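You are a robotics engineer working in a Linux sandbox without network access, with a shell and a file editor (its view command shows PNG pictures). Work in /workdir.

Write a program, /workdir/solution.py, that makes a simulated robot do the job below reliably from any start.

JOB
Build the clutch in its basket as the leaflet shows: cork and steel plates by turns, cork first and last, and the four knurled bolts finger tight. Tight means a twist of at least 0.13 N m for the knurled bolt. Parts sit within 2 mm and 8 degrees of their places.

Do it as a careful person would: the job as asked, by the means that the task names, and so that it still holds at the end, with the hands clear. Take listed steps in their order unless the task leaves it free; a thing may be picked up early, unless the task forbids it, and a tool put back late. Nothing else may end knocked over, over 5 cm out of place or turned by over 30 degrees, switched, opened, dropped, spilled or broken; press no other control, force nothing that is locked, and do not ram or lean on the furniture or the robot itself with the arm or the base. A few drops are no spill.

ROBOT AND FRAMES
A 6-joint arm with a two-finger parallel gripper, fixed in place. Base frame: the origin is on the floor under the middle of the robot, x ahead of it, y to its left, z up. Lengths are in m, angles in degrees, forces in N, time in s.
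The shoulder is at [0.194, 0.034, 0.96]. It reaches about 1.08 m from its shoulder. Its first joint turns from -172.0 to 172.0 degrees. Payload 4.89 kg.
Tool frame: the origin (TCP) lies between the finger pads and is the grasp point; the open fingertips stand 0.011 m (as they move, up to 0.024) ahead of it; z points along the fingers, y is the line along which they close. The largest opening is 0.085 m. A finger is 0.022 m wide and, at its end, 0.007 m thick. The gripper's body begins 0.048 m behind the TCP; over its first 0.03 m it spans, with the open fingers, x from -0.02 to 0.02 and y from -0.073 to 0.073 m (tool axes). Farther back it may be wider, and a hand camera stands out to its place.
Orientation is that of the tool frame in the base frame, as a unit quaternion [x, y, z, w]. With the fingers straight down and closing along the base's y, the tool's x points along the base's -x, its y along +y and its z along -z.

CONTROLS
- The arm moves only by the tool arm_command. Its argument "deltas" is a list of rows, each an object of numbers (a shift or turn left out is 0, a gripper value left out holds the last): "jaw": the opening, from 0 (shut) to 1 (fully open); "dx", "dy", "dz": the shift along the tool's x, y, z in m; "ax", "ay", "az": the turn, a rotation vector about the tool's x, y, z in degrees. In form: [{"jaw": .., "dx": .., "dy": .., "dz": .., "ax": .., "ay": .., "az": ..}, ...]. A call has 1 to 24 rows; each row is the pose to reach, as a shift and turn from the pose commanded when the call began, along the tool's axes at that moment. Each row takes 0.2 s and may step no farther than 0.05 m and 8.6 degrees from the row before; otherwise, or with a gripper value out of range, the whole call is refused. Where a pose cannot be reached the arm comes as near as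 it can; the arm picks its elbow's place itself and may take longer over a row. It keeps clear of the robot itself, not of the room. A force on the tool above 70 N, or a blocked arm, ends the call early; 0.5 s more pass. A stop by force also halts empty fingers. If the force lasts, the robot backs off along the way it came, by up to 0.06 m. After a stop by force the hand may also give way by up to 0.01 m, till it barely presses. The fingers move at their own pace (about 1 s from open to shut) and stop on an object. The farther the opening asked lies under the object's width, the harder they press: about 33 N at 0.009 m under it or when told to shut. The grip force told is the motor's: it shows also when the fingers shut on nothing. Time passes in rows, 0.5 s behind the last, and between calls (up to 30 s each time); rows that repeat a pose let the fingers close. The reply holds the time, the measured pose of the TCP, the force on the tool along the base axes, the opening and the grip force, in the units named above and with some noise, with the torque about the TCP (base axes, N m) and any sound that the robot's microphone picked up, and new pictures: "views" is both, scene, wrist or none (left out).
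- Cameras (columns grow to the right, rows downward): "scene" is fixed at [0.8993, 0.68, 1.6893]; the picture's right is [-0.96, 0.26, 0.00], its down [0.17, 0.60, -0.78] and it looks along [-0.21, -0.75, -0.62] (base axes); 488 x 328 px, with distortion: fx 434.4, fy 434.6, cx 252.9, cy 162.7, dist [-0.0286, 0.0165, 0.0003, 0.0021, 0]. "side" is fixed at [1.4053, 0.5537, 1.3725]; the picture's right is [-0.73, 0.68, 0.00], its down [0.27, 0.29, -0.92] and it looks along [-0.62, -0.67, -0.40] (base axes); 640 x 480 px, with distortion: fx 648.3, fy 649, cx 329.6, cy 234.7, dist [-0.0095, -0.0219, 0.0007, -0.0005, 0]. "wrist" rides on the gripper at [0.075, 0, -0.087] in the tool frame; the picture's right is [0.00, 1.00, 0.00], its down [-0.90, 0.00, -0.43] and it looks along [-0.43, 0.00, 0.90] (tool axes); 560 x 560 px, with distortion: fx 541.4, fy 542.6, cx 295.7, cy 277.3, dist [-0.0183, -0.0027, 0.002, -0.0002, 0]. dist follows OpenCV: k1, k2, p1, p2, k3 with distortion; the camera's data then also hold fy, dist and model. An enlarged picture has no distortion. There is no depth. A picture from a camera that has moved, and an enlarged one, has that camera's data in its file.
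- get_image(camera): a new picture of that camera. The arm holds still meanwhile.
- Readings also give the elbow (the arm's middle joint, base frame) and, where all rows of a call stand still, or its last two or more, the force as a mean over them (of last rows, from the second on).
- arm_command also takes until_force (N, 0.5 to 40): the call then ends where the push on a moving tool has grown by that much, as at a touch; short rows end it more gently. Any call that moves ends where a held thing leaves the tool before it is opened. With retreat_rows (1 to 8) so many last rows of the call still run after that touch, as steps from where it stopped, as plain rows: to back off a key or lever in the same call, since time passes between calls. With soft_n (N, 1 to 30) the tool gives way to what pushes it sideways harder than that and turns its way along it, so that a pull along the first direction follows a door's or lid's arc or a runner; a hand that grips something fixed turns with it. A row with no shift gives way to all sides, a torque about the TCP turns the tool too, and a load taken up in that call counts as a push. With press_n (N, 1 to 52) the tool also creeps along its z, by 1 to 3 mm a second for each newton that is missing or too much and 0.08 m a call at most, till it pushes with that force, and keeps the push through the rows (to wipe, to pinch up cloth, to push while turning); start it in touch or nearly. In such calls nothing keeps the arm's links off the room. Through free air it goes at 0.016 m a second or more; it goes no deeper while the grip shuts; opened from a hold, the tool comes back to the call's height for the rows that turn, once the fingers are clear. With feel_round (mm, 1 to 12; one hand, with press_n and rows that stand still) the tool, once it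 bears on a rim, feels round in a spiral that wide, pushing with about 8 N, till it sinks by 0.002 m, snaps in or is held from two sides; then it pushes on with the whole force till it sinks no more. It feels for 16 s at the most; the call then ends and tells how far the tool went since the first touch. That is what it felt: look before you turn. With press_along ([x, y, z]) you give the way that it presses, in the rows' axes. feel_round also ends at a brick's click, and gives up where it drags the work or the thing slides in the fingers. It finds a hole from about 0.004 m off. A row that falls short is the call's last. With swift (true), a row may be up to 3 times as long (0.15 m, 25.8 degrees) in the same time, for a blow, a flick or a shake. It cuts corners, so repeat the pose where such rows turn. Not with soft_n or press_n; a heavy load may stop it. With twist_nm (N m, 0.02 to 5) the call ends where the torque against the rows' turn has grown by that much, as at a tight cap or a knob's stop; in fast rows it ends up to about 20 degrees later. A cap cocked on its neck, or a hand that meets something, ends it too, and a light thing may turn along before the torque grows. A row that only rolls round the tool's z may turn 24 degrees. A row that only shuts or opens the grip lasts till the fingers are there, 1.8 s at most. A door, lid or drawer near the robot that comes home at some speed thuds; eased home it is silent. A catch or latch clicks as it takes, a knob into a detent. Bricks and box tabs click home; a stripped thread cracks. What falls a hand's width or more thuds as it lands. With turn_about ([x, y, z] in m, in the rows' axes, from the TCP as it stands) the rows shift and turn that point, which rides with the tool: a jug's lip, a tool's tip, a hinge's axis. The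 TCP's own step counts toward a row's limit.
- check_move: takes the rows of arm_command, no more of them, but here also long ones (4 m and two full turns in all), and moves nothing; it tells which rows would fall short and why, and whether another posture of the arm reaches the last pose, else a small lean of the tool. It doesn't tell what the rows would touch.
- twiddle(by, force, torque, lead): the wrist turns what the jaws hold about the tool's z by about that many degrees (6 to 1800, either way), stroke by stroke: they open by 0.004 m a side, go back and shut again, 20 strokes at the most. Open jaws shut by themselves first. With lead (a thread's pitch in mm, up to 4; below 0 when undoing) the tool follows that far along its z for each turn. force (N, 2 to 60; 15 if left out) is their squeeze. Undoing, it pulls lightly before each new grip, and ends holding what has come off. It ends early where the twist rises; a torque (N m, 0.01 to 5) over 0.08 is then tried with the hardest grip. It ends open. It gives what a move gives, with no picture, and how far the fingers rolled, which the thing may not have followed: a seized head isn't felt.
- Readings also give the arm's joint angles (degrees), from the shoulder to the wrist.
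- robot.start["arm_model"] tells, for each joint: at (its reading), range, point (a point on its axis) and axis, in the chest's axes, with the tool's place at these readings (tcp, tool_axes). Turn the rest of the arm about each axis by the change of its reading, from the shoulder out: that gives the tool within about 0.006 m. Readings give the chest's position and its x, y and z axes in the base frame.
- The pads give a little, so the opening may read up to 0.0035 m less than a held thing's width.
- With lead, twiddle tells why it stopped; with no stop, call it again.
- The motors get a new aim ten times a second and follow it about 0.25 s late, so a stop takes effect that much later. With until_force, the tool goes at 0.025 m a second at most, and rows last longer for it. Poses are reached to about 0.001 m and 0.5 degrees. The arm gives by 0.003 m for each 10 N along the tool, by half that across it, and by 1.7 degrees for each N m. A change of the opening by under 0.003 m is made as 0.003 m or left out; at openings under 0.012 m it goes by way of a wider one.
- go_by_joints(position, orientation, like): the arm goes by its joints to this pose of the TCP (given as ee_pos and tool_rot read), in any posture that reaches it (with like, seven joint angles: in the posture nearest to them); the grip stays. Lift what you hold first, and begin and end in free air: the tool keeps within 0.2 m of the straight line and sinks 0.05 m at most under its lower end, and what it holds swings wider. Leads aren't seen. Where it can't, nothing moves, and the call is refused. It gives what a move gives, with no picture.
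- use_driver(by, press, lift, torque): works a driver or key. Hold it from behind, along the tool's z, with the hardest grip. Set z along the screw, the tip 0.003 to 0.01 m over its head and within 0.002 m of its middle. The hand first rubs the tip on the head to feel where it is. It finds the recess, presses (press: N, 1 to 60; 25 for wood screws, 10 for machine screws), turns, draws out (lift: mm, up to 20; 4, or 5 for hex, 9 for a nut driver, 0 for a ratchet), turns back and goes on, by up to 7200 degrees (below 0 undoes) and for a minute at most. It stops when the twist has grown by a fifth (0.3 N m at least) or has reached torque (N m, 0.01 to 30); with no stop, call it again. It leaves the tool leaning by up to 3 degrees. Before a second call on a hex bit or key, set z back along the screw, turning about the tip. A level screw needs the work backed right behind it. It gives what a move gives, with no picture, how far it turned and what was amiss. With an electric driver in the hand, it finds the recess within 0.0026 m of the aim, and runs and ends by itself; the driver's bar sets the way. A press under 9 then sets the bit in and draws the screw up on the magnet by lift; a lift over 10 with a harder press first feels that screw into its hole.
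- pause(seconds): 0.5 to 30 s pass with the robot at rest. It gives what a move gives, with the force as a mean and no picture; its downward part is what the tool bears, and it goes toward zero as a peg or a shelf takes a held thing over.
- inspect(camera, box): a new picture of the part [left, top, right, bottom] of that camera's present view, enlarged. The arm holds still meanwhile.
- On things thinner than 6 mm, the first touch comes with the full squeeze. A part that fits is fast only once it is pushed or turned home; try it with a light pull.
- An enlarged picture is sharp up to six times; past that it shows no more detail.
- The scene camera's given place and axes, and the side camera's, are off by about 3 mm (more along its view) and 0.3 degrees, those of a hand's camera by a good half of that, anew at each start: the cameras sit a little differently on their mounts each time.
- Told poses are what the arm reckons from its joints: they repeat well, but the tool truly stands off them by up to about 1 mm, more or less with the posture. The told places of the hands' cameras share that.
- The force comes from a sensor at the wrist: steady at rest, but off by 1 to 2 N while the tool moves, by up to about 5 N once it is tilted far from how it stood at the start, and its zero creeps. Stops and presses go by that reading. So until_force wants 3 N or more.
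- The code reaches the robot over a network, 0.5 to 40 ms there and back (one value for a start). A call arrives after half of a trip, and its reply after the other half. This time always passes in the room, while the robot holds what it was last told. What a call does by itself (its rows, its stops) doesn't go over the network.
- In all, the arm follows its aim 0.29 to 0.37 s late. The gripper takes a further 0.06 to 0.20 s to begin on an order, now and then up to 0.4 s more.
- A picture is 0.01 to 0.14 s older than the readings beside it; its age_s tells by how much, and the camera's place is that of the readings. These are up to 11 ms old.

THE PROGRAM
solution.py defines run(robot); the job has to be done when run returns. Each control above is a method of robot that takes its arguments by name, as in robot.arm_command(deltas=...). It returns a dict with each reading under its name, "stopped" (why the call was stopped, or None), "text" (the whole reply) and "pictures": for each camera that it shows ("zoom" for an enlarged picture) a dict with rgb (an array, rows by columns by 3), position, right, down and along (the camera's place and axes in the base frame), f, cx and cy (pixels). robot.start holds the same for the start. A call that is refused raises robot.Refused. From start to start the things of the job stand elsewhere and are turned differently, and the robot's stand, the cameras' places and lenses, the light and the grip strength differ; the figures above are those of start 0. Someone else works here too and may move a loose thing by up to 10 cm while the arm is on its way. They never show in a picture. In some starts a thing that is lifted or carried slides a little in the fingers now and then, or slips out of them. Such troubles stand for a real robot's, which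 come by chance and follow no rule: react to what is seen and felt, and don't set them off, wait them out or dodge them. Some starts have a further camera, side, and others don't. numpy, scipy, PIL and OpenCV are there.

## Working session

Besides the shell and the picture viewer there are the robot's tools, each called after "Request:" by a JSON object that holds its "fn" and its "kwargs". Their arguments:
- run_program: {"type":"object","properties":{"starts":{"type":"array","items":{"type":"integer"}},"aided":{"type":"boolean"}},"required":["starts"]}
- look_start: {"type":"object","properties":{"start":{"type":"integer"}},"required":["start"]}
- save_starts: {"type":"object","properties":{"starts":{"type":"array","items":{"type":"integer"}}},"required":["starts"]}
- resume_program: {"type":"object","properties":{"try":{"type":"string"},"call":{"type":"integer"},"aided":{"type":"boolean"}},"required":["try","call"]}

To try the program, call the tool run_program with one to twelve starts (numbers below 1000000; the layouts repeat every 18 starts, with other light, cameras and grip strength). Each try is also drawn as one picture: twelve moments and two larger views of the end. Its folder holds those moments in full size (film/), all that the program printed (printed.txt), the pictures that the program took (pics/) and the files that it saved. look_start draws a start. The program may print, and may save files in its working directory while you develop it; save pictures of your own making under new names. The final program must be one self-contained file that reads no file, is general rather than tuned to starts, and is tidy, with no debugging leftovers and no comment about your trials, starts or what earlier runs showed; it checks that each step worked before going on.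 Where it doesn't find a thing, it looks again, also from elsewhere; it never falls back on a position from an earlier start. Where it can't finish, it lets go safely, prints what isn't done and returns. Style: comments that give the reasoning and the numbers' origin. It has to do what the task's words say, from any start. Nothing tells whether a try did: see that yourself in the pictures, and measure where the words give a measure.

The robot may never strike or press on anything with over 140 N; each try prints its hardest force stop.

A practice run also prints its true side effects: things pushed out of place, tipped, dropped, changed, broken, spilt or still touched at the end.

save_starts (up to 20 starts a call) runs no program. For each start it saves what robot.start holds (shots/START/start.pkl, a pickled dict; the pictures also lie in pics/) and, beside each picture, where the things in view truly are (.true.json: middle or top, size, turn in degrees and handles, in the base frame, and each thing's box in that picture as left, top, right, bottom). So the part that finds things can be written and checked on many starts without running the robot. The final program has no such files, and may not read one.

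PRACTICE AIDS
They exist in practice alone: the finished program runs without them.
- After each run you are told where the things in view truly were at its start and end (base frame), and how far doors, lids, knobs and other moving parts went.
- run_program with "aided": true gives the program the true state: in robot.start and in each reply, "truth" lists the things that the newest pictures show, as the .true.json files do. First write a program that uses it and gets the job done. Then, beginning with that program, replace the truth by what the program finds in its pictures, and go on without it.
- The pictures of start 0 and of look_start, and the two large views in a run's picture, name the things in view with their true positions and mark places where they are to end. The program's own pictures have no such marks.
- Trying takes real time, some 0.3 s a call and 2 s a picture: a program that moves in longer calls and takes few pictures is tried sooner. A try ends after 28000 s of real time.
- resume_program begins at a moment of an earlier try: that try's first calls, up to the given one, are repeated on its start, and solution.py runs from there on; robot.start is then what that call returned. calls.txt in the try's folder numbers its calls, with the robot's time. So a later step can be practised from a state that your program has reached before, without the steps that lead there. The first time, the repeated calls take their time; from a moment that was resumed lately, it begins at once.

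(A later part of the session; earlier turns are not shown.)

```bash
cd /workdir && ls -la . src dev runs | head -80 && cat src/a_geometry.py
```

```text
.:
total 64
drwxr-xr-x  8 agent agent  4096 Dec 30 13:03 .
drwxr-xr-x 22 root  root   4096 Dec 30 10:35 ..
drwxr-xr-x  2 agent agent  4096 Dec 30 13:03 dev
drwxr-xr-x  2 agent agent  4096 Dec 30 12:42 pics
drwxr-xr-x 10 agent agent  4096 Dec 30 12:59 runs
drwxr-xr-x 20 agent agent  4096 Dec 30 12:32 shots
-rw-r--r--  1 agent agent 32311 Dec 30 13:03 solution.py
drwxr-xr-x  2 agent agent  4096 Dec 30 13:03 src
drwxr-xr-x  3 agent agent  4096 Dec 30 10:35 start0

dev:
total 56
drwxr-xr-x 2 agent agent 4096 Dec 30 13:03 .
drwxr-xr-x 8 agent agent 4096 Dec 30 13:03 ..
-rw-r--r-- 1 agent agent 3186 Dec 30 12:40 base.py
-rw-r--r-- 1 agent agent 2945 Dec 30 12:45 base2.py
-rw-r--r-- 1 agent agent 1875 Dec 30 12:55 base3.py
-rw-r--r-- 1 agent agent  587 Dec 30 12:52 g1.py
-rw-r--r-- 1 agent agent 1022 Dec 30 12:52 g2.py
-rw-r--r-- 1 agent agent 1415 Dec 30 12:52 g3.py
-rw-r--r-- 1 agent agent 3254 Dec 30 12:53 g4.py
-rw-r--r-- 1 agent agent 4094 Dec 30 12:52 geo.py
-rw-r--r-- 1 agent agent 1634 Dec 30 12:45 kin.py
-rw-r--r-- 1 agent agent  823 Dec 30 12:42 mont.py
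-rw-r--r-- 1 agent agent 2514 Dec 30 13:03 survey_run.py
-rw-r--r-- 1 agent agent  377 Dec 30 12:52 x13.pkl

runs:
total 40
drwxr-xr-x 10 agent agent 4096 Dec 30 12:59 .
drwxr-xr-x  8 agent agent 4096 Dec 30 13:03 ..
drwxr-xr-x  3 agent agent 4096 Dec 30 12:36 002_start13
drwxr-xr-x  4 agent agent 4096 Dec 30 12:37 003_start13
drwxr-xr-x  4 agent agent 4096 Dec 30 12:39 004_start13
drwxr-xr-x  4 agent agent 4096 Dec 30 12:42 005_start13
drwxr-xr-x  4 agent agent 4096 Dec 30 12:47 006_start13
drwxr-xr-x  4 agent agent 4096 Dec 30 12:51 007_start13
drwxr-xr-x  4 agent agent 4096 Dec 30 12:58 008_start13
drwxr-xr-x  4 agent agent 4096 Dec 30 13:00 009_start13

src:
total 44
drwxr-xr-x 2 agent agent  4096 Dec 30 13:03 .
drwxr-xr-x 8 agent agent  4096 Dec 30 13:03 ..
-rw-r--r-- 1 agent agent 10120 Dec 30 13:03 a_geometry.py
-rw-r--r-- 1 agent agent 10059 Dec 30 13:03 b_arm.py
-rw-r--r-- 1 agent agent  9618 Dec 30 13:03 c_vision.py
"""Builds the clutch in its basket, in the leaflet's order: thrust washer, hub, cork and steel
plates by turns (cork first and last), pressure plate, thrust button, four springs, four bolts.

Every part is found by fitting a model of its edges to pictures of the hand camera, is measured
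once more between the fingers just before it goes in, and is looked at after it was let go.

Lengths are in mm and angles in degrees; only the calls to the robot are in metres.
"""
import itertools

import cv2
import numpy as np
from scipy import ndimage
from scipy.spatial.transform import Rotation

# --------------------------------------------------------------------------------------------
# Poses
# --------------------------------------------------------------------------------------------

X, Y, Z = np.eye(3)


def unit(v):
    return v / np.maximum(np.linalg.norm(v, axis=-1, keepdims=True), 1e-9)


def turn(axis, angle=1.0):
    """The rotation by so many degrees about an axis (or by a rotation vector alone)."""
    return cv2.Rodrigues(np.radians(np.asarray(axis, float) * angle))[0]


def turn_vector(R):
    return Rotation.from_matrix(R).as_rotvec(degrees=True)


def heading(angle):
    return np.array([np.cos(np.radians(angle)), np.sin(np.radians(angle)), 0.0])


def bearing(v):
    return np.degrees(np.arctan2(v[1], v[0]))


def angle_between(a, b):
    return np.degrees(np.arccos(np.clip(unit(a) @ unit(b), -1, 1)))


def swing(a, b):
    """The shortest rotation that takes direction a to direction b."""
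    axis = np.cross(a, b)
    return turn(unit(axis) if np.linalg.norm(axis) > 1e-9 else X, angle_between(a, b))


def wrap(angle, period=360.0):
    return (angle + period / 2) % period - period / 2


def level_distance(a, b):
    return float(np.hypot(a[0] - b[0], a[1] - b[1]))


class Pose:
    """A place p with axes R; calling it takes points from its own frame to the outer one."""

    def __init__(self, p=(0, 0, 0), R=np.eye(3)):
        self.p, self.R = np.array(p, float), R

    def __call__(self, points):
        return np.asarray(points, float) @ self.R.T + self.p

    def __matmul__(self, other):
        return Pose(self(other.p), self.R @ other.R)

    def __add__(self, shift):
        return Pose(self.p + shift, self.R)

    def inverse(self):
        return Pose(-self.p @ self.R, self.R.T)

    def local(self, points):
        return (points - self.p) @ self.R

    def turned(self, R, about):
        return Pose(about + R @ (self.p - about), R @ self.R)

    @property
    def axis(self):
        return self.R[:, 2]

    @property
    def yaw(self):
        return bearing(self.R[:, 0])


def upright(p, yaw=0.0):
    return Pose(p, turn(Z, yaw))


# --------------------------------------------------------------------------------------------
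# Shapes
# --------------------------------------------------------------------------------------------
# A body is a grid of points (corners of a cross-section by stations along a sweep) that closes
# on itself in both directions.

def revolved(section, at=(0, 0), stations=72):
    """The body that a cross-section of (radius, height) corners sweeps round an upright axis."""
    r, z = np.array(section, float).T[:, :, None]
    a = np.linspace(0, 2 * np.pi, stations, endpoint=False)
    return np.stack([at[0] + r * np.cos(a), at[1] + r * np.sin(a), z + 0 * a], -1)


def tube(inner, outer, foot, top, at=(0, 0), stations=72):
    return revolved([(inner, foot), (outer, foot), (outer, top), (inner, top)], at, stations)


def capped(grid):
    """Closes an open sweep by drawing each end together in its middle."""
    ends = [np.broadcast_to(grid[:, [i]].mean(0), grid[:, :1].shape) for i in (0, -1)]
    return np.concatenate([ends[0], grid, ends[1]], 1)


def block(x0, x1, y0, y1, foot, top):
    corners = [(x0, foot), (x1, foot), (x1, top), (x0, top)]
    return capped(np.array([[(x, y, z) for y in (y0, y1)] for x, z in corners], float))


def between_slots(section):
    """An eighth of a wall with slots every 45 degrees; corners are (radius, height, half slot)."""
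    r, z, half = np.array(section, float).T[:, :, None]
    edge = np.arcsin(half / r)
    a = edge + np.linspace(0, 1, 9) * (np.pi / 4 - 2 * edge)
    return capped(np.stack([r * np.cos(a), r * np.sin(a), z + 0 * a], -1))


def all_round(body, count):
    return [body @ turn(Z, 360 * i / count).T for i in range(count)]


def patch_points(grid, spacing):
    """Points all over the faces of a body."""
    corners = [grid, np.roll(grid, -1, 0), np.roll(grid, -1, 1), np.roll(grid, (-1, -1), (0, 1))]
    points = []
    for a, b, c, d in zip(*corners):
        u = np.linspace(0, 1, int(np.linalg.norm(b - a, axis=1).max() / spacing) + 2)
        v = np.linspace(0, 1, int(np.linalg.norm([c - a, d - b], axis=2).max() / spacing) + 2)
        u, v = u[:, None, None, None], v[:, None, None]
        points.append(((1 - v) * (a + u * (b - a)) + v * (c + u * (d - c))).reshape(-1, 3))
    return np.concatenate(points)


def edge_samples(grid, spacing):
    """Rows of (point, direction, normal of one face, normal of the other) along a body's edges."""
    across, along = np.roll(grid, -1, 0), np.roll(grid, -1, 1)
    area = np.cross(np.roll(across, -1, 1) - grid, along - across)
    normal = unit(area) * np.sign((area * grid).sum())
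    rows = []
    for end, axis in ((along, 0), (across, 1)):
        a, b, n, m = (v.reshape(-1, 3) for v in (grid, end, normal, np.roll(normal, 1, axis)))
        length = np.linalg.norm(b - a, axis=1)
        real = (length > 0.1) & (abs(n).sum(1) > 0.5) & (abs(m).sum(1) > 0.5)
        for i in np.flatnonzero(real & ((n * m).sum(1) < 0.99999)):
            count = max(1, round(length[i] / spacing))
            for t in (np.arange(count) + 0.5) / count:
                rows.append([a[i] + t * (b[i] - a[i]), (b[i] - a[i]) / length[i], n[i], m[i]])
    return np.array(rows)


class Shape:
    """A rigid thing's edges (to find it in pictures) and volume (what it hides and blocks).

    `plain` bodies add volume but no edges; `holes` are bores right through. `period` is the
    turn about its axis after which it looks the same, 0 for a round thing.
    """

    def __init__(self, bodies, period=0, plain=(), holes=()):
        self.period = period
        corners = np.concatenate([b.reshape(-1, 3) for b in [*bodies, *plain]])
        self.radius = np.hypot(corners[:, 0], corners[:, 1]).max()
        self.height = corners[:, 2].max()
        self.middle = Z * self.height / 2

        # None of the shapes has a gap along its axis, so two height maps hold the volume.
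        self.cell = float(np.clip(self.radius / 130, 0.2, 1.0))
        self.size = 2 * int(self.radius / self.cell) + 5
        self.foot = np.full(self.size ** 2, np.inf)
        self.top = -self.foot
        for body in [*bodies, *plain]:
            points = patch_points(body, 0.65 * self.cell)
            np.minimum.at(self.foot, self.cell_of(points), points[:, 2])
            np.maximum.at(self.top, self.cell_of(points), points[:, 2])
        for hole in holes:
            self.top[self.cell_of(patch_points(hole, 0.65 * self.cell))] = -np.inf

        spacing = float(np.clip(self.radius / 25, 0.8, 3.0))
        edges = [edge_samples(body, spacing) for body in bodies]
        edges += [edge_samples(hole, spacing) * [[1], [1], [-1], [-1]] for hole in holes]
        point, _, n, m = (edges := np.concatenate(edges)).transpose(1, 0, 2)
        # Where bodies join, an edge of one lies in the face of the other and doesn't show.
        out = 2 * self.cell
        buried = self.holds(point + out * (n - 0.4 * m)) | self.holds(point + out * (m - 0.4 * n))
        bore = np.arange(len(edges)) >= len(edges) - sum(len(edge_samples(h, spacing)) for h in holes)
        edges[bore, 2:, 2] *= -1
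        self.edges = edges[~buried | bore]

        skin = np.concatenate([patch_points(b, 2.0) for b in [*bodies, *plain]])
        self.skin = skin[np.unique(np.round(skin / 2.5), axis=0, return_index=True)[1]]

    def cell_of(self, points):
        ij = np.rint(points[..., :2] / self.cell).astype(int) + self.size // 2
        ij = np.clip(ij, 0, self.size - 1)
        return ij[..., 0] * self.size + ij[..., 1]

    def holds(self, points):
        cell, z = self.cell_of(points), points[..., 2]
        return (z > self.foot[cell]) & (z < self.top[cell])


# The parts' dimensions, measured in close pictures taken from several sides.
POST_CIRCLE = 25.5
POSTS = [POST_CIRCLE * heading(45 + 90 * i) for i in range(4)]
BASE_SIDE = 138.0
BASKET_FLOOR, BASKET_RIM = 34.0, 67.5
BOARD_TOP, RAIL_TOP, SOCKET_TOP = 8.0, 18.0, 27.0

BASKET = Shape(
    [block(-69, 69, -69, 69, 0, 7.5), tube(0, 57.7, 22, BASKET_FLOOR),
     block(-6.9, 6.9, -6.9, 6.9, BASKET_FLOOR, 53),
     revolved([(0, 53), (6.5, 53), (4.5, 57), (0, 57)], stations=36),
     *all_round(between_slots([(53.5, BASKET_FLOOR, 6.6), (57.7, BASKET_FLOOR, 6.6),
                               (57.7, 64.5, 6.6), (57.7, BASKET_RIM, 8.6),
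                               (55.4, BASKET_RIM, 8.6), (53.5, 64.5, 6.6)]), 8)],
    period=90, plain=[tube(0, 66, 7.5, 22)])
WASHER = Shape([tube(9.8, 18, 0, 2)])
HUB = Shape(
    [tube(32.7, 52.4, 0, 4), tube(32.7, 37, 4, 25),
     revolved([(10.3, 4), (13.9, 4), (13.9, 16), (10.3, 16)], stations=48),
     *all_round(between_slots([(37, 4, 4.3), (40.7, 4, 4.3), (40.7, 22, 4.3), (38.7, 25, 6.3),
                               (37, 25, 6.3)]), 8),
     *[tube(3, 4.9, 4, 48, at, 24) for at in POSTS]],
    period=90, plain=[tube(10.3, 32.7, 0, 4)])
CORK = Shape([tube(41.4, 52.5, 0, 3), *all_round(block(52, 58.4, -5.75, 5.75, 0, 3), 8)], 45)
STEEL = Shape([tube(41.4, 52.5, 0, 2), *all_round(block(38, 42, -3.4, 3.4, 0, 2), 8)], 45)
PRESSURE_PLATE = Shape([tube(0, 52.4, 0, 4), tube(5.3, 11.5, 4, 16, stations=48)], 90,
                       holes=[tube(0, 5.8, 0, 4, at, 32) for at in POSTS])
BUTTON = Shape([tube(0, 4.5, 0, 10, stations=36), tube(0, 8.5, 10, 20, stations=48)])
SPRING = Shape([tube(5.5, 8, 0, 24, stations=48)])
BOLT = Shape([tube(0, 3, 0, 17, stations=24), tube(0, 9, 17, 27, stations=48)])
```

```bash
cd /workdir && cat src/b_arm.py
```

```text
# --------------------------------------------------------------------------------------------
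# The arm
# --------------------------------------------------------------------------------------------

OPEN = 85.0
# The hand camera in the tool frame (axes: right, down, along), as the task gives it.
CAMERA_AXIS = unit(np.array([-0.4302, 0.0, 0.9027]))
CAMERA = Pose([74.8, 0, -86.7], np.array([Y, np.cross(CAMERA_AXIS, Y), CAMERA_AXIS]).T)
STRAIGHT_DOWN = 25.5  # the tool's lean at which the camera looks straight down


def fingertip(opening):
    """How far the tips stand ahead of the TCP: the fingers swing on links 57 mm long, which
    gives the task's 11 mm when open and 24 mm when nearly shut."""
    return np.sqrt(57.06 ** 2 - (opening / 2 - 5) ** 2) - 32


def tool_axes(side, lean=0.0):
    """Fingers down with the camera toward the bearing `side`; a lean raises the camera."""
    x = heading(side)
    return np.array([x, np.cross(-Z, x), -Z]).T @ turn(Y, lean)


class Kinematics:
    """Joint angles in closed form, for the posture that the arm starts in (elbow up)."""

    def __init__(self, start):
        model = start["arm_model"]
        chest = np.array(start["chest position"])
        point, axis = 1000 * (np.array(model["point"]) + chest), np.array(model["axis"])
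        tcp = 1000 * (np.array(model["tcp"]) + chest)
        self.base = point[0]
        self.upper_arm = np.linalg.norm(np.cross(point[3] - point[1], axis[1]))
        self.forearm = np.linalg.norm(np.cross(point[4] - point[3], axis[1]))
        self.offset = (point[5] - point[0]) @ axis[1]
        self.wrist = abs((tcp - point[5]) @ axis[5])
        self.hand = (tcp - point[5]) @ axis[6]
        self.low, self.high = np.delete(np.array(model["range"]), 2, 0).T  # one is a dummy

    def joints(self, tool):
        """The six angles for a tool pose, or None where it is out of reach."""
        x, z = tool.R[:, 0], tool.axis
        w = tool.p - self.hand * z - self.base
        reach = np.hypot(w[0], w[1])
        if reach < 2 * self.offset:
            return None
        pan = bearing(w) - np.degrees(np.arcsin(self.offset / reach))
        out, side = heading(pan), heading(pan + 90)
        link = unit(np.cross(z, side))
        far, high = (w - self.wrist * link) @ np.array([out, Z]).T
        bend = (far ** 2 + high ** 2 - self.upper_arm ** 2 - self.forearm ** 2) \
            / (2 * self.upper_arm * self.forearm)
        if abs(bend) > 1:
            return None
        elbow = np.degrees(np.arccos(bend))
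        lift = bearing([high, far]) - bearing(self.upper_arm * X + self.forearm * heading(elbow))
        pitch = bearing([link @ out, -link[2]])
        roll = bearing([-x @ link, -x @ np.cross(z, link)])
        return np.array([pan, lift, elbow, lift + elbow - pitch, angle_between(z, side), roll])

    def axes(self, joints):
        pan, lift, elbow, wrist, yaw, roll = joints
        side = heading(pan + 90)
        link = turn(side, lift + elbow - wrist) @ heading(pan)
        z = turn(link, -yaw) @ side
        x = turn(z, roll) @ -link
        return np.array([x, np.cross(z, x), z]).T

    def allows(self, tool):
        """Whether a pose is reached with room to spare: clear of the joints' ends, and of the
        stretched elbow and folded wrist, where small moves need large turns."""
        q = self.joints(tool)
        return (q is not None and (q > self.low + 4).all() and (q < self.high - 4).all()
                and q[2] > 14 and 18 < q[4] < 162)

    def housings(self, tool):
        """The middles of the wrist's three motor housings."""
        side = heading(self.joints(tool)[0] + 90)
        last = tool.p - self.hand * tool.axis
        middle = last - self.wrist * unit(np.cross(tool.axis, side))
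        return np.array([last, middle, middle - self.offset * side])

    def path(self, start, end, step=45.0):
        """Rows from one pose to another. The TCP goes straight; the tool turns as it would
        with evenly turning joints, so that it never meets the end of the last joint."""
        q0, q1 = self.joints(start), self.joints(end)
        if q0 is None or q1 is None or np.linalg.norm(turn_vector(start.R.T @ end.R)) < 8 \
                and abs(q1[5] - q0[5]) < 180:
            whole = turn_vector(start.R.T @ end.R)
            sweep, axes = np.linalg.norm(whole), lambda t: start.R @ turn(whole, t)
        else:
            def axes(t):
                return self.axes(q0 + t * (q1 - q0))
            sweep = 10 * max(np.linalg.norm(turn_vector(axes(t).T @ axes(t + 0.1)))
                             for t in np.arange(10) / 10)
        count = max(1, int(np.ceil(max(np.linalg.norm(end.p - start.p) / step, sweep / 8))))
        return [Pose(start.p + t * (end.p - start.p), axes(t))
                for t in np.arange(1, count + 1) / count]


class Arm:
    """Moves the tool and takes pictures.

    Rows count from the commanded pose, which the readings don't give, so it is carried along
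    in `aim`. `pose` is where the tool is known to be: it differs from the aim by up to a
    millimetre and half a degree, an error that stays as it is during short shifts.
    """

    def __init__(self, robot):
        self.robot = robot
        self.kinematics = Kinematics(robot.start)
        self.mount = Pose()  # the camera's true place relative to its told one
        self.lens = robot.start["pictures"]["wrist"]
        self.adopt(robot.start)

    def adopt(self, reply):
        """Takes the pose from the readings, after a call that chose its own way."""
        self.reply = reply
        self.aim = self.pose = self.read_pose()

    def read_pose(self):
        return Pose(1000 * np.array(self.reply["ee_pos"]),
                    Rotation.from_quat(self.reply["tool_rot"]).as_matrix())

    @property
    def opening(self):
        return 1000 * self.reply["gripper_width"]

    def send(self, poses, opening=None, **options):
        """One call with these poses as rows; tells whether it ran to its end."""
        rows = []
        for pose in poses:
            step = self.aim.inverse() @ pose
            row = dict(zip(("dx", "dy", "dz", "ax", "ay", "az"),
                           map(float, [*step.p / 1000, *turn_vector(step.R)])))
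            if opening is not None:
                row["jaw"] = float(np.clip(opening / OPEN, 0, 1))
            rows.append(row)
        self.reply = self.robot.arm_command(deltas=rows, **options)
        before, end = self.aim, poses[-1]
        if "press_n" in options or level_distance(self.read_pose().p, end.p) > 3 \
                and "until_force" not in options:
            self.adopt(self.reply)
            return False
        if self.reply["stopped"]:
            # The aim is left on the rows' line, as far along as the tool got.
            way = unit(end.p - before.p)
            end = before + way * ((self.read_pose().p - self.pose.p) @ way)
            if "until_force" not in options:
                self.adopt(self.reply)
                return False
        self.aim, self.pose = end, self.pose @ before.inverse() @ end
        return not self.reply["stopped"]

    def follow(self, poses, opening=None, **options):
        """Runs through any number of rows; 20 rows of 8 degrees stay under half a turn."""
        return all(self.send(poses[i:i + 20], opening, **options) for i in range(0, len(poses), 20))

    def move(self, target, opening=None, step=45.0):
        """To a pose in free air, with two more rows there for the arm to settle."""
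        done = self.follow(self.kinematics.path(self.aim, target, step) + [target] * 2, opening)
        self.pose = self.aim
        return done

    def shift(self, by, opening=None, step=20.0):
        target = self.aim + by
        return self.follow(self.kinematics.path(self.aim, target, step) + [target], opening)

    def feel(self, by, force=4.0):
        """Shifts slowly until something pushes back; tells whether something did."""
        return not self.follow(self.kinematics.path(self.aim, self.aim + by, 2.0), until_force=force)

    def grip(self, opening):
        self.send([self.aim] * 3, opening)

    def look(self, at=None, radius=None):
        """A picture of the hand camera, enlarged on a ball round `at` if that is given."""
        if at is None:
            picture = self.robot.get_image(camera="wrist")["pictures"]["wrist"]
        else:
            x, y, depth = (self.pose @ CAMERA @ self.mount).local(at)
            lens, size = self.lens, self.lens["rgb"].shape[0]
            half = np.clip(lens["f"] * radius / depth, size / 12, size / 2)  # six times at most
            u, v = np.clip([lens["cx"] + lens["f"] * x / depth, lens["cy"] + lens["f"] * y / depth],
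                           half, size - half)
            box = [int(c) for c in (u - half, v - half, u + half, v + half)]
            picture = self.robot.inspect(camera="wrist", box=box)["pictures"]["zoom"]
        view = View(picture, self.mount, self.opening)
        # The camera's told place is the finest reading of the tool's pose. The aim is drawn
        # toward it only slowly, which evens out the error of each single move.
        self.pose = view.tool
        error = turn_vector(self.pose.R @ self.aim.R.T)
        self.aim = Pose(self.aim.p + 0.5 * (self.pose.p - self.aim.p), turn(error, 0.1) @ self.aim.R)
        return view


def view_pose(target, distance, side, lean):
    """The tool pose from which the camera has a point in the middle of its picture."""
    R = tool_axes(side, lean)
    return Pose(target - R @ CAMERA(Z * distance), R)


def finger_boxes(opening):
    """The two fingers as boxes (low corner, high corner) in the tool frame: pad, the link
    behind it, and the knuckle."""
    y, tip = opening / 2, fingertip(opening)
    one = np.array([[(-11, y, tip - 37.5), (11, y + 7, tip)],
                    [(-7.5, y + 7, tip - 37.5), (7.5, y + 13, tip - 3)],
                    [(-14, y + 1, tip - 70), (14, y + 27, tip - 33)]])
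    return np.concatenate([one, np.sort(one * [1, -1, 1], axis=1)])
```

```bash
cd /workdir && cat src/c_vision.py dev/survey_run.py
```

```text
# --------------------------------------------------------------------------------------------
# Pictures, and fitting shapes to them
# --------------------------------------------------------------------------------------------

class View:
    """A picture without distortion, with its camera. Only hand pictures have an opening."""

    def __init__(self, picture, mount=Pose(), opening=None):
        self.f, self.centre = picture["f"], np.array([picture["cx"], picture["cy"]])
        self.rgb = picture["rgb"].astype(np.float32)
        if "dist" in picture:
            K = np.array([[self.f, 0, self.centre[0]], [0, self.f, self.centre[1]], [0, 0, 1]])
            given = K * [[1, 1, 1], [1, picture["fy"] / self.f, 1], [1, 1, 1]]
            maps = cv2.initUndistortRectifyMap(given, np.array(picture["dist"]), None, K,
                                               self.rgb.shape[1::-1], cv2.CV_32FC1)
            self.rgb = cv2.remap(self.rgb, *maps, cv2.INTER_CUBIC, borderMode=cv2.BORDER_REPLICATE)
        axes = np.array([picture["right"], picture["down"], picture["along"]]).T
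        self.told = Pose(1000 * np.array(picture["position"]), Rotation.from_matrix(axes).as_matrix())
        self.camera = self.told @ mount
        self.tool = self.told @ CAMERA.inverse()
        self.opening = opening
        self.slopes = {}

    def project(self, points):
        c = self.camera.local(points)
        return self.centre + self.f * c[..., :2] / c[..., 2:]

    def on_plane(self, pixel, z):
        ray = self.camera.R @ np.append((pixel - self.centre) / self.f, 1)
        return self.camera.p + ray * (z - self.camera.p[2]) / ray[2]

    def scale(self, point):
        """Pixels to the millimetre at a point."""
        return self.f / self.camera.local(point)[2]

    def frames(self, pixels, margin=3):
        return ((pixels > margin) & (pixels < np.array(self.rgb.shape[1::-1]) - margin)).all(-1)

    def behind_fingers(self, points, margin=0.5):
        hidden = np.zeros(points.shape[:-1], bool)
        if self.opening is not None:
            eye = self.tool.local(self.camera.p)
            ray = self.tool.local(points) - eye + 1e-6
            for low, high in finger_boxes(self.opening):
                a, b = (low - margin - eye) / ray, (high + margin - eye) / ray
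                enter = np.minimum(a, b).max(-1)
                hidden |= (enter < np.maximum(a, b).min(-1)) & (enter < 1)
        return hidden

    def slope(self, blur):
        """The picture's gradient (rows, columns, 3 colours along x then 3 along y) at a blur."""
        blur = 0.8 * 1.5 ** max(0, round(np.log(blur / 0.8) / np.log(1.5)))
        if blur not in self.slopes:
            smooth = cv2.GaussianBlur(self.rgb, (0, 0), blur)
            # Scaled so that a step edge gives about its height in grey levels at any blur.
            gain = np.hypot(blur, 1.0) * 2.5 / 8
            self.slopes[blur] = [gain * cv2.Sobel(smooth, cv2.CV_32F, *d) for d in ((1, 0), (0, 1))]
        return self.slopes[blur]


def sample(image, pixels):
    pixels = pixels.astype(np.float32)
    return cv2.remap(image, pixels[..., 0], pixels[..., 1], cv2.INTER_LINEAR,
                     borderMode=cv2.BORDER_REPLICATE)


def visible_edges(view, shape, pose, others=(), creases=True):
    """The shape's edge samples that the camera sees, and which of them are outlines.
    `others` are (shape, pose) of things that may stand in the way."""
    point, _, n, m = shape.edges.transpose(1, 0, 2)
    sight = unit(pose.local(view.camera.p) - point)
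    front_n, front_m = (n * sight).sum(1) > 0, (m * sight).sum(1) > 0
    outline = front_n != front_m
    keep = outline | (creases & front_n & front_m & ((n * m).sum(1) < 0.85))
    edges, outline, sight = shape.edges[keep], outline[keep], sight[keep]

    world = pose(edges[:, 0])
    keep = view.frames(view.project(world)) & ~view.behind_fingers(world)
    start = edges[:, 0] + 1.5 * shape.cell * unit(edges[:, 2] + edges[:, 3])
    rays = start[:, None] + np.geomspace(1, 90, 48)[:, None] * sight[:, None]
    keep &= ~shape.holds(rays).any(1)
    for other, where in others:
        if level_distance(where.p, pose.p) < other.radius + shape.radius + 40:
            keep &= ~other.holds((where.inverse() @ pose)(rays[:, 4:])).any(1)
    return edges[keep], outline[keep]


def picture_normals(view, pose, edges):
    """The pixels of edge samples, and the directions across the edges there."""
    pixel = view.project(pose(edges[:, 0]))
    along = unit(view.project(pose(edges[:, 0] + 0.1 * edges[:, 1])) - pixel)
    return pixel, along[:, ::-1] * [1, -1]


def find_edges(view, pixel, normal, reach):
    """Looks across each model edge, `reach` pixels either way, for a picture edge that runs
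    the same way. Gives its offset, and a weight from 0 (none) to 1 (clear)."""
    steps = np.linspace(-1, 1, 17) * max(reach, 2.5)
    line = pixel[:, None] + steps[:, None] * normal[:, None]
    gx, gy = (sample(g, line) for g in view.slope(reach / 5))
    nx, ny = normal.T[:, :, None, None]
    across = np.linalg.norm(gx * nx + gy * ny, axis=2)
    aslant = np.linalg.norm(gy * nx - gx * ny, axis=2)
    left, mid, right = across[:, :-2], across[:, 1:-1], across[:, 2:]
    # Contrast counts only up to a point, so a near edge wins over a stronger one farther off.
    clear = np.clip(mid - 1.5 * aslant[:, 1:-1], 0, None)
    clear = clear ** 2 / (clear ** 2 + 15 ** 2) * (mid >= left) * (mid >= right)
    best = np.argmax(clear * mid ** 0.25 * np.exp(-(steps[1:-1] / steps[-1]) ** 2), axis=1)
    left, mid, right, clear = (v[np.arange(len(best)), best] for v in (left, mid, right, clear))
    between = np.clip(0.5 * (left - right) / np.minimum(left - 2 * mid + right, -1e-6), -1, 1)
    return steps[best + 1] + between * (steps[1] - steps[0]), clear


def edge_terms(view, shape, pose, reach, others):
    """Per edge sample: the point, how a shift of it changes its misfit, the misfit (mm across
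    the line of sight) and the weight."""
    edges, outline = visible_edges(view, shape, pose, others, creases=reach < 2)
    if not len(edges):
        return np.zeros((0, 3)), np.zeros((0, 3)), np.zeros(0), np.zeros(0)
    pixel, normal = picture_normals(view, pose, edges)
    scale = view.scale(pose(shape.middle))
    offset, clear = find_edges(view, pixel, normal, reach * scale)
    points = pose(edges[:, 0])
    slope = np.stack([((view.project(points + 0.01 * e) - pixel) * normal).sum(1)
                      for e in (X, Y, Z)], 1) / (0.01 * scale)
    misfit = offset / scale
    weight = clear * np.where(outline, 1, 0.5) / (1 + (misfit / max(0.4 * reach, 0.4 / scale)) ** 2)
    return points, slope, misfit, weight


EDGE_NOISE = 0.6  # mm; neighbouring samples err alike, so each counts for less than its scatter


def refine(views, shape, pose, play, others=(), reaches=(3, 2, 1.2, 0.7, 0.5)):
    """Moves a pose till the shape's edges lie on those of the pictures. `play` tells how far
    it may be off: level, in height, in tilt and in yaw."""
    level, height, tilt, yaw = play
    stiffness = np.diag(1 / np.array([level, level, height, tilt, tilt, yaw]) ** 2)
    moved = np.zeros(6)
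    for reach in np.repeat(reaches, 2):
        middle = pose(shape.middle)
        terms = [edge_terms(view, shape, pose, reach, others) for view in views]
        points, slope, misfit, weight = map(np.concatenate, zip(*terms))
        J = np.hstack([slope, np.radians(np.cross(points - middle, slope))])
        Jw = J.T * weight / EDGE_NOISE ** 2
        step = np.linalg.solve(Jw @ J + stiffness, Jw @ misfit - stiffness @ moved)
        if not shape.period:
            step[3:] -= pose.axis * (step[3:] @ pose.axis)
        moved += step
        pose = pose.turned(turn(step[3:]), middle) + step[:3]
    return pose


def support(views, shape, pose, others=(), within=0.5):
    """The share of the shape's visible outline that has a picture edge on it."""
    found = [np.zeros(5)]  # so that a few samples alone prove nothing
    for view in views:
        edges, _ = visible_edges(view, shape, pose, others, creases=False)
        if len(edges):
            near = max(within * view.scale(pose(shape.middle)), 1.0)
            offset, clear = find_edges(view, *picture_normals(view, pose, edges), 1.5 * near)
            found.append(clear * (abs(offset) < near))
    return float(np.concatenate(found).mean())


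def calibrate(views, pose):
    """Fits the camera's place on its mount together with the basket's pose, from views of the
    basket with the tool turned and leaning in different ways."""
    # The task gives the mount's error as about 1.5 mm and 0.15 degrees.
    stiffness = np.diag(1 / np.array([20, 20, 20, 0.05, 0.05, 3, 2, 2, 2, 0.2, 0.2, 0.2]) ** 2)
    moved, mount = np.zeros(12), Pose()
    for reach in np.repeat((4, 3, 2, 1.2, 0.7, 0.5), 2):
        H, g = stiffness.copy(), -stiffness @ moved
        for view in views:
            points, slope, misfit, weight = edge_terms(view, BASKET, pose, reach, ())
            eye = view.camera
            J = np.hstack([slope, np.radians(np.cross(points - pose.p, slope)), -slope @ eye.R,
                           -np.radians(np.cross(points - eye.p, slope)) @ eye.R])
            Jw = J.T * weight / EDGE_NOISE ** 2
            H, g = H + Jw @ J, g + Jw @ misfit
        step = np.linalg.solve(H, g)
        moved += step
        pose = pose.turned(turn(step[3:6]), pose.p) + step[:3]
        mount = mount @ Pose(step[6:9], turn(step[9:]))
        for view in views:
            view.camera = view.told @ mount
    return upright(pose.p, pose.yaw), mount


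def red_share(rgb):
    r, g, b = np.moveaxis(cv2.GaussianBlur(rgb, (0, 0), 0.8) + 5, -1, 0)
    return ((r > 1.7 * g) & (g - b < 0.3 * (r - g))).astype(np.uint8)


def run(robot):
    import pickle, time
    arm = Arm(robot)
    scene = View(robot.start["pictures"]["scene"])
    red = red_share(scene.rgb).astype(np.float32)
    dens = cv2.GaussianBlur(red, (0, 0), 12)
    v, u = np.unravel_index(np.argmax(dens), dens.shape)
    guess = scene.on_plane(np.array([u, v]), 747)
    side = bearing(arm.kinematics.base - guess)
    arm.move(view_pose(guess, 400, side, STRAIGHT_DOWN))
    view = arm.look(); first = view
    mask = cv2.morphologyEx(red_share(view.rgb), cv2.MORPH_OPEN, np.ones((3, 3)))
    pts = np.array([view.on_plane(p, 747.5) for p in np.argwhere(mask)[::5, ::-1]])
    pts = pts[np.linalg.norm(pts - guess, axis=1) < 170]
    (x, y), (w, h), yaw = cv2.minAreaRect(pts[:, :2].astype(np.float32))
    print('guess', guess, x, y, w, h, yaw)
    basket = upright([x, y, 740], yaw + 90 * round(wrap(side - yaw) / 90))
    basket = refine([view], BASKET, basket, (5, 10, 0.1, 3)); print(basket.p, basket.yaw, support([view], BASKET, basket))
    views = []
    for s, lean in [(0, 25), (-100, 25), (-100, 0), (0, -15), (0, 0), (100, 0), (100, 25)]:
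        arm.move(view_pose(basket([0, 0, 40]), 210, basket.yaw + s, lean)); views.append(arm.look(basket([0, 0, 40]), 95))
    t = time.time(); basket, arm.mount = calibrate(views, basket)
    print('cal', basket.p, basket.yaw, arm.mount.p, turn_vector(arm.mount.R), [round(support([v], BASKET, basket), 2) for v in views], time.time() - t)
    out = []
    arm.move(view_pose(basket([60, 0, 0]), 460, basket.yaw, STRAIGHT_DOWN))
    for x, y in [(110, 170), (110, 500), (-130, 500), (-130, 170), (-130, -170), (-130, -500), (110, -500), (110, -170)]:
        for lean in (25, 15, 5, -5, -15):
            tool = view_pose(basket([x, y, 0]), 460 / np.cos(np.radians(25 - lean)), bearing(arm.kinematics.base - basket([x, y, 0])), lean)
            if arm.kinematics.allows(tool): break
        print(x, y, lean, arm.move(tool)); out.append(arm.look())
    for v in [first] + views + out: v.slopes = {}; v.rgb = np.clip(v.rgb, 0, 255).round().astype(np.uint8)
    dump = lambda v: dict(rgb=v.rgb, f=v.f, c=v.centre, p=v.told.p, R=v.told.R, opening=v.opening)
    pickle.dump(dict(first=dump(first), cal=[dump(v) for v in views], survey=[dump(v) for v in out], basket=(basket.p, basket.R), mount=(arm.mount.p, arm.mount.R)), open('survey.pkl', 'wb'))
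```

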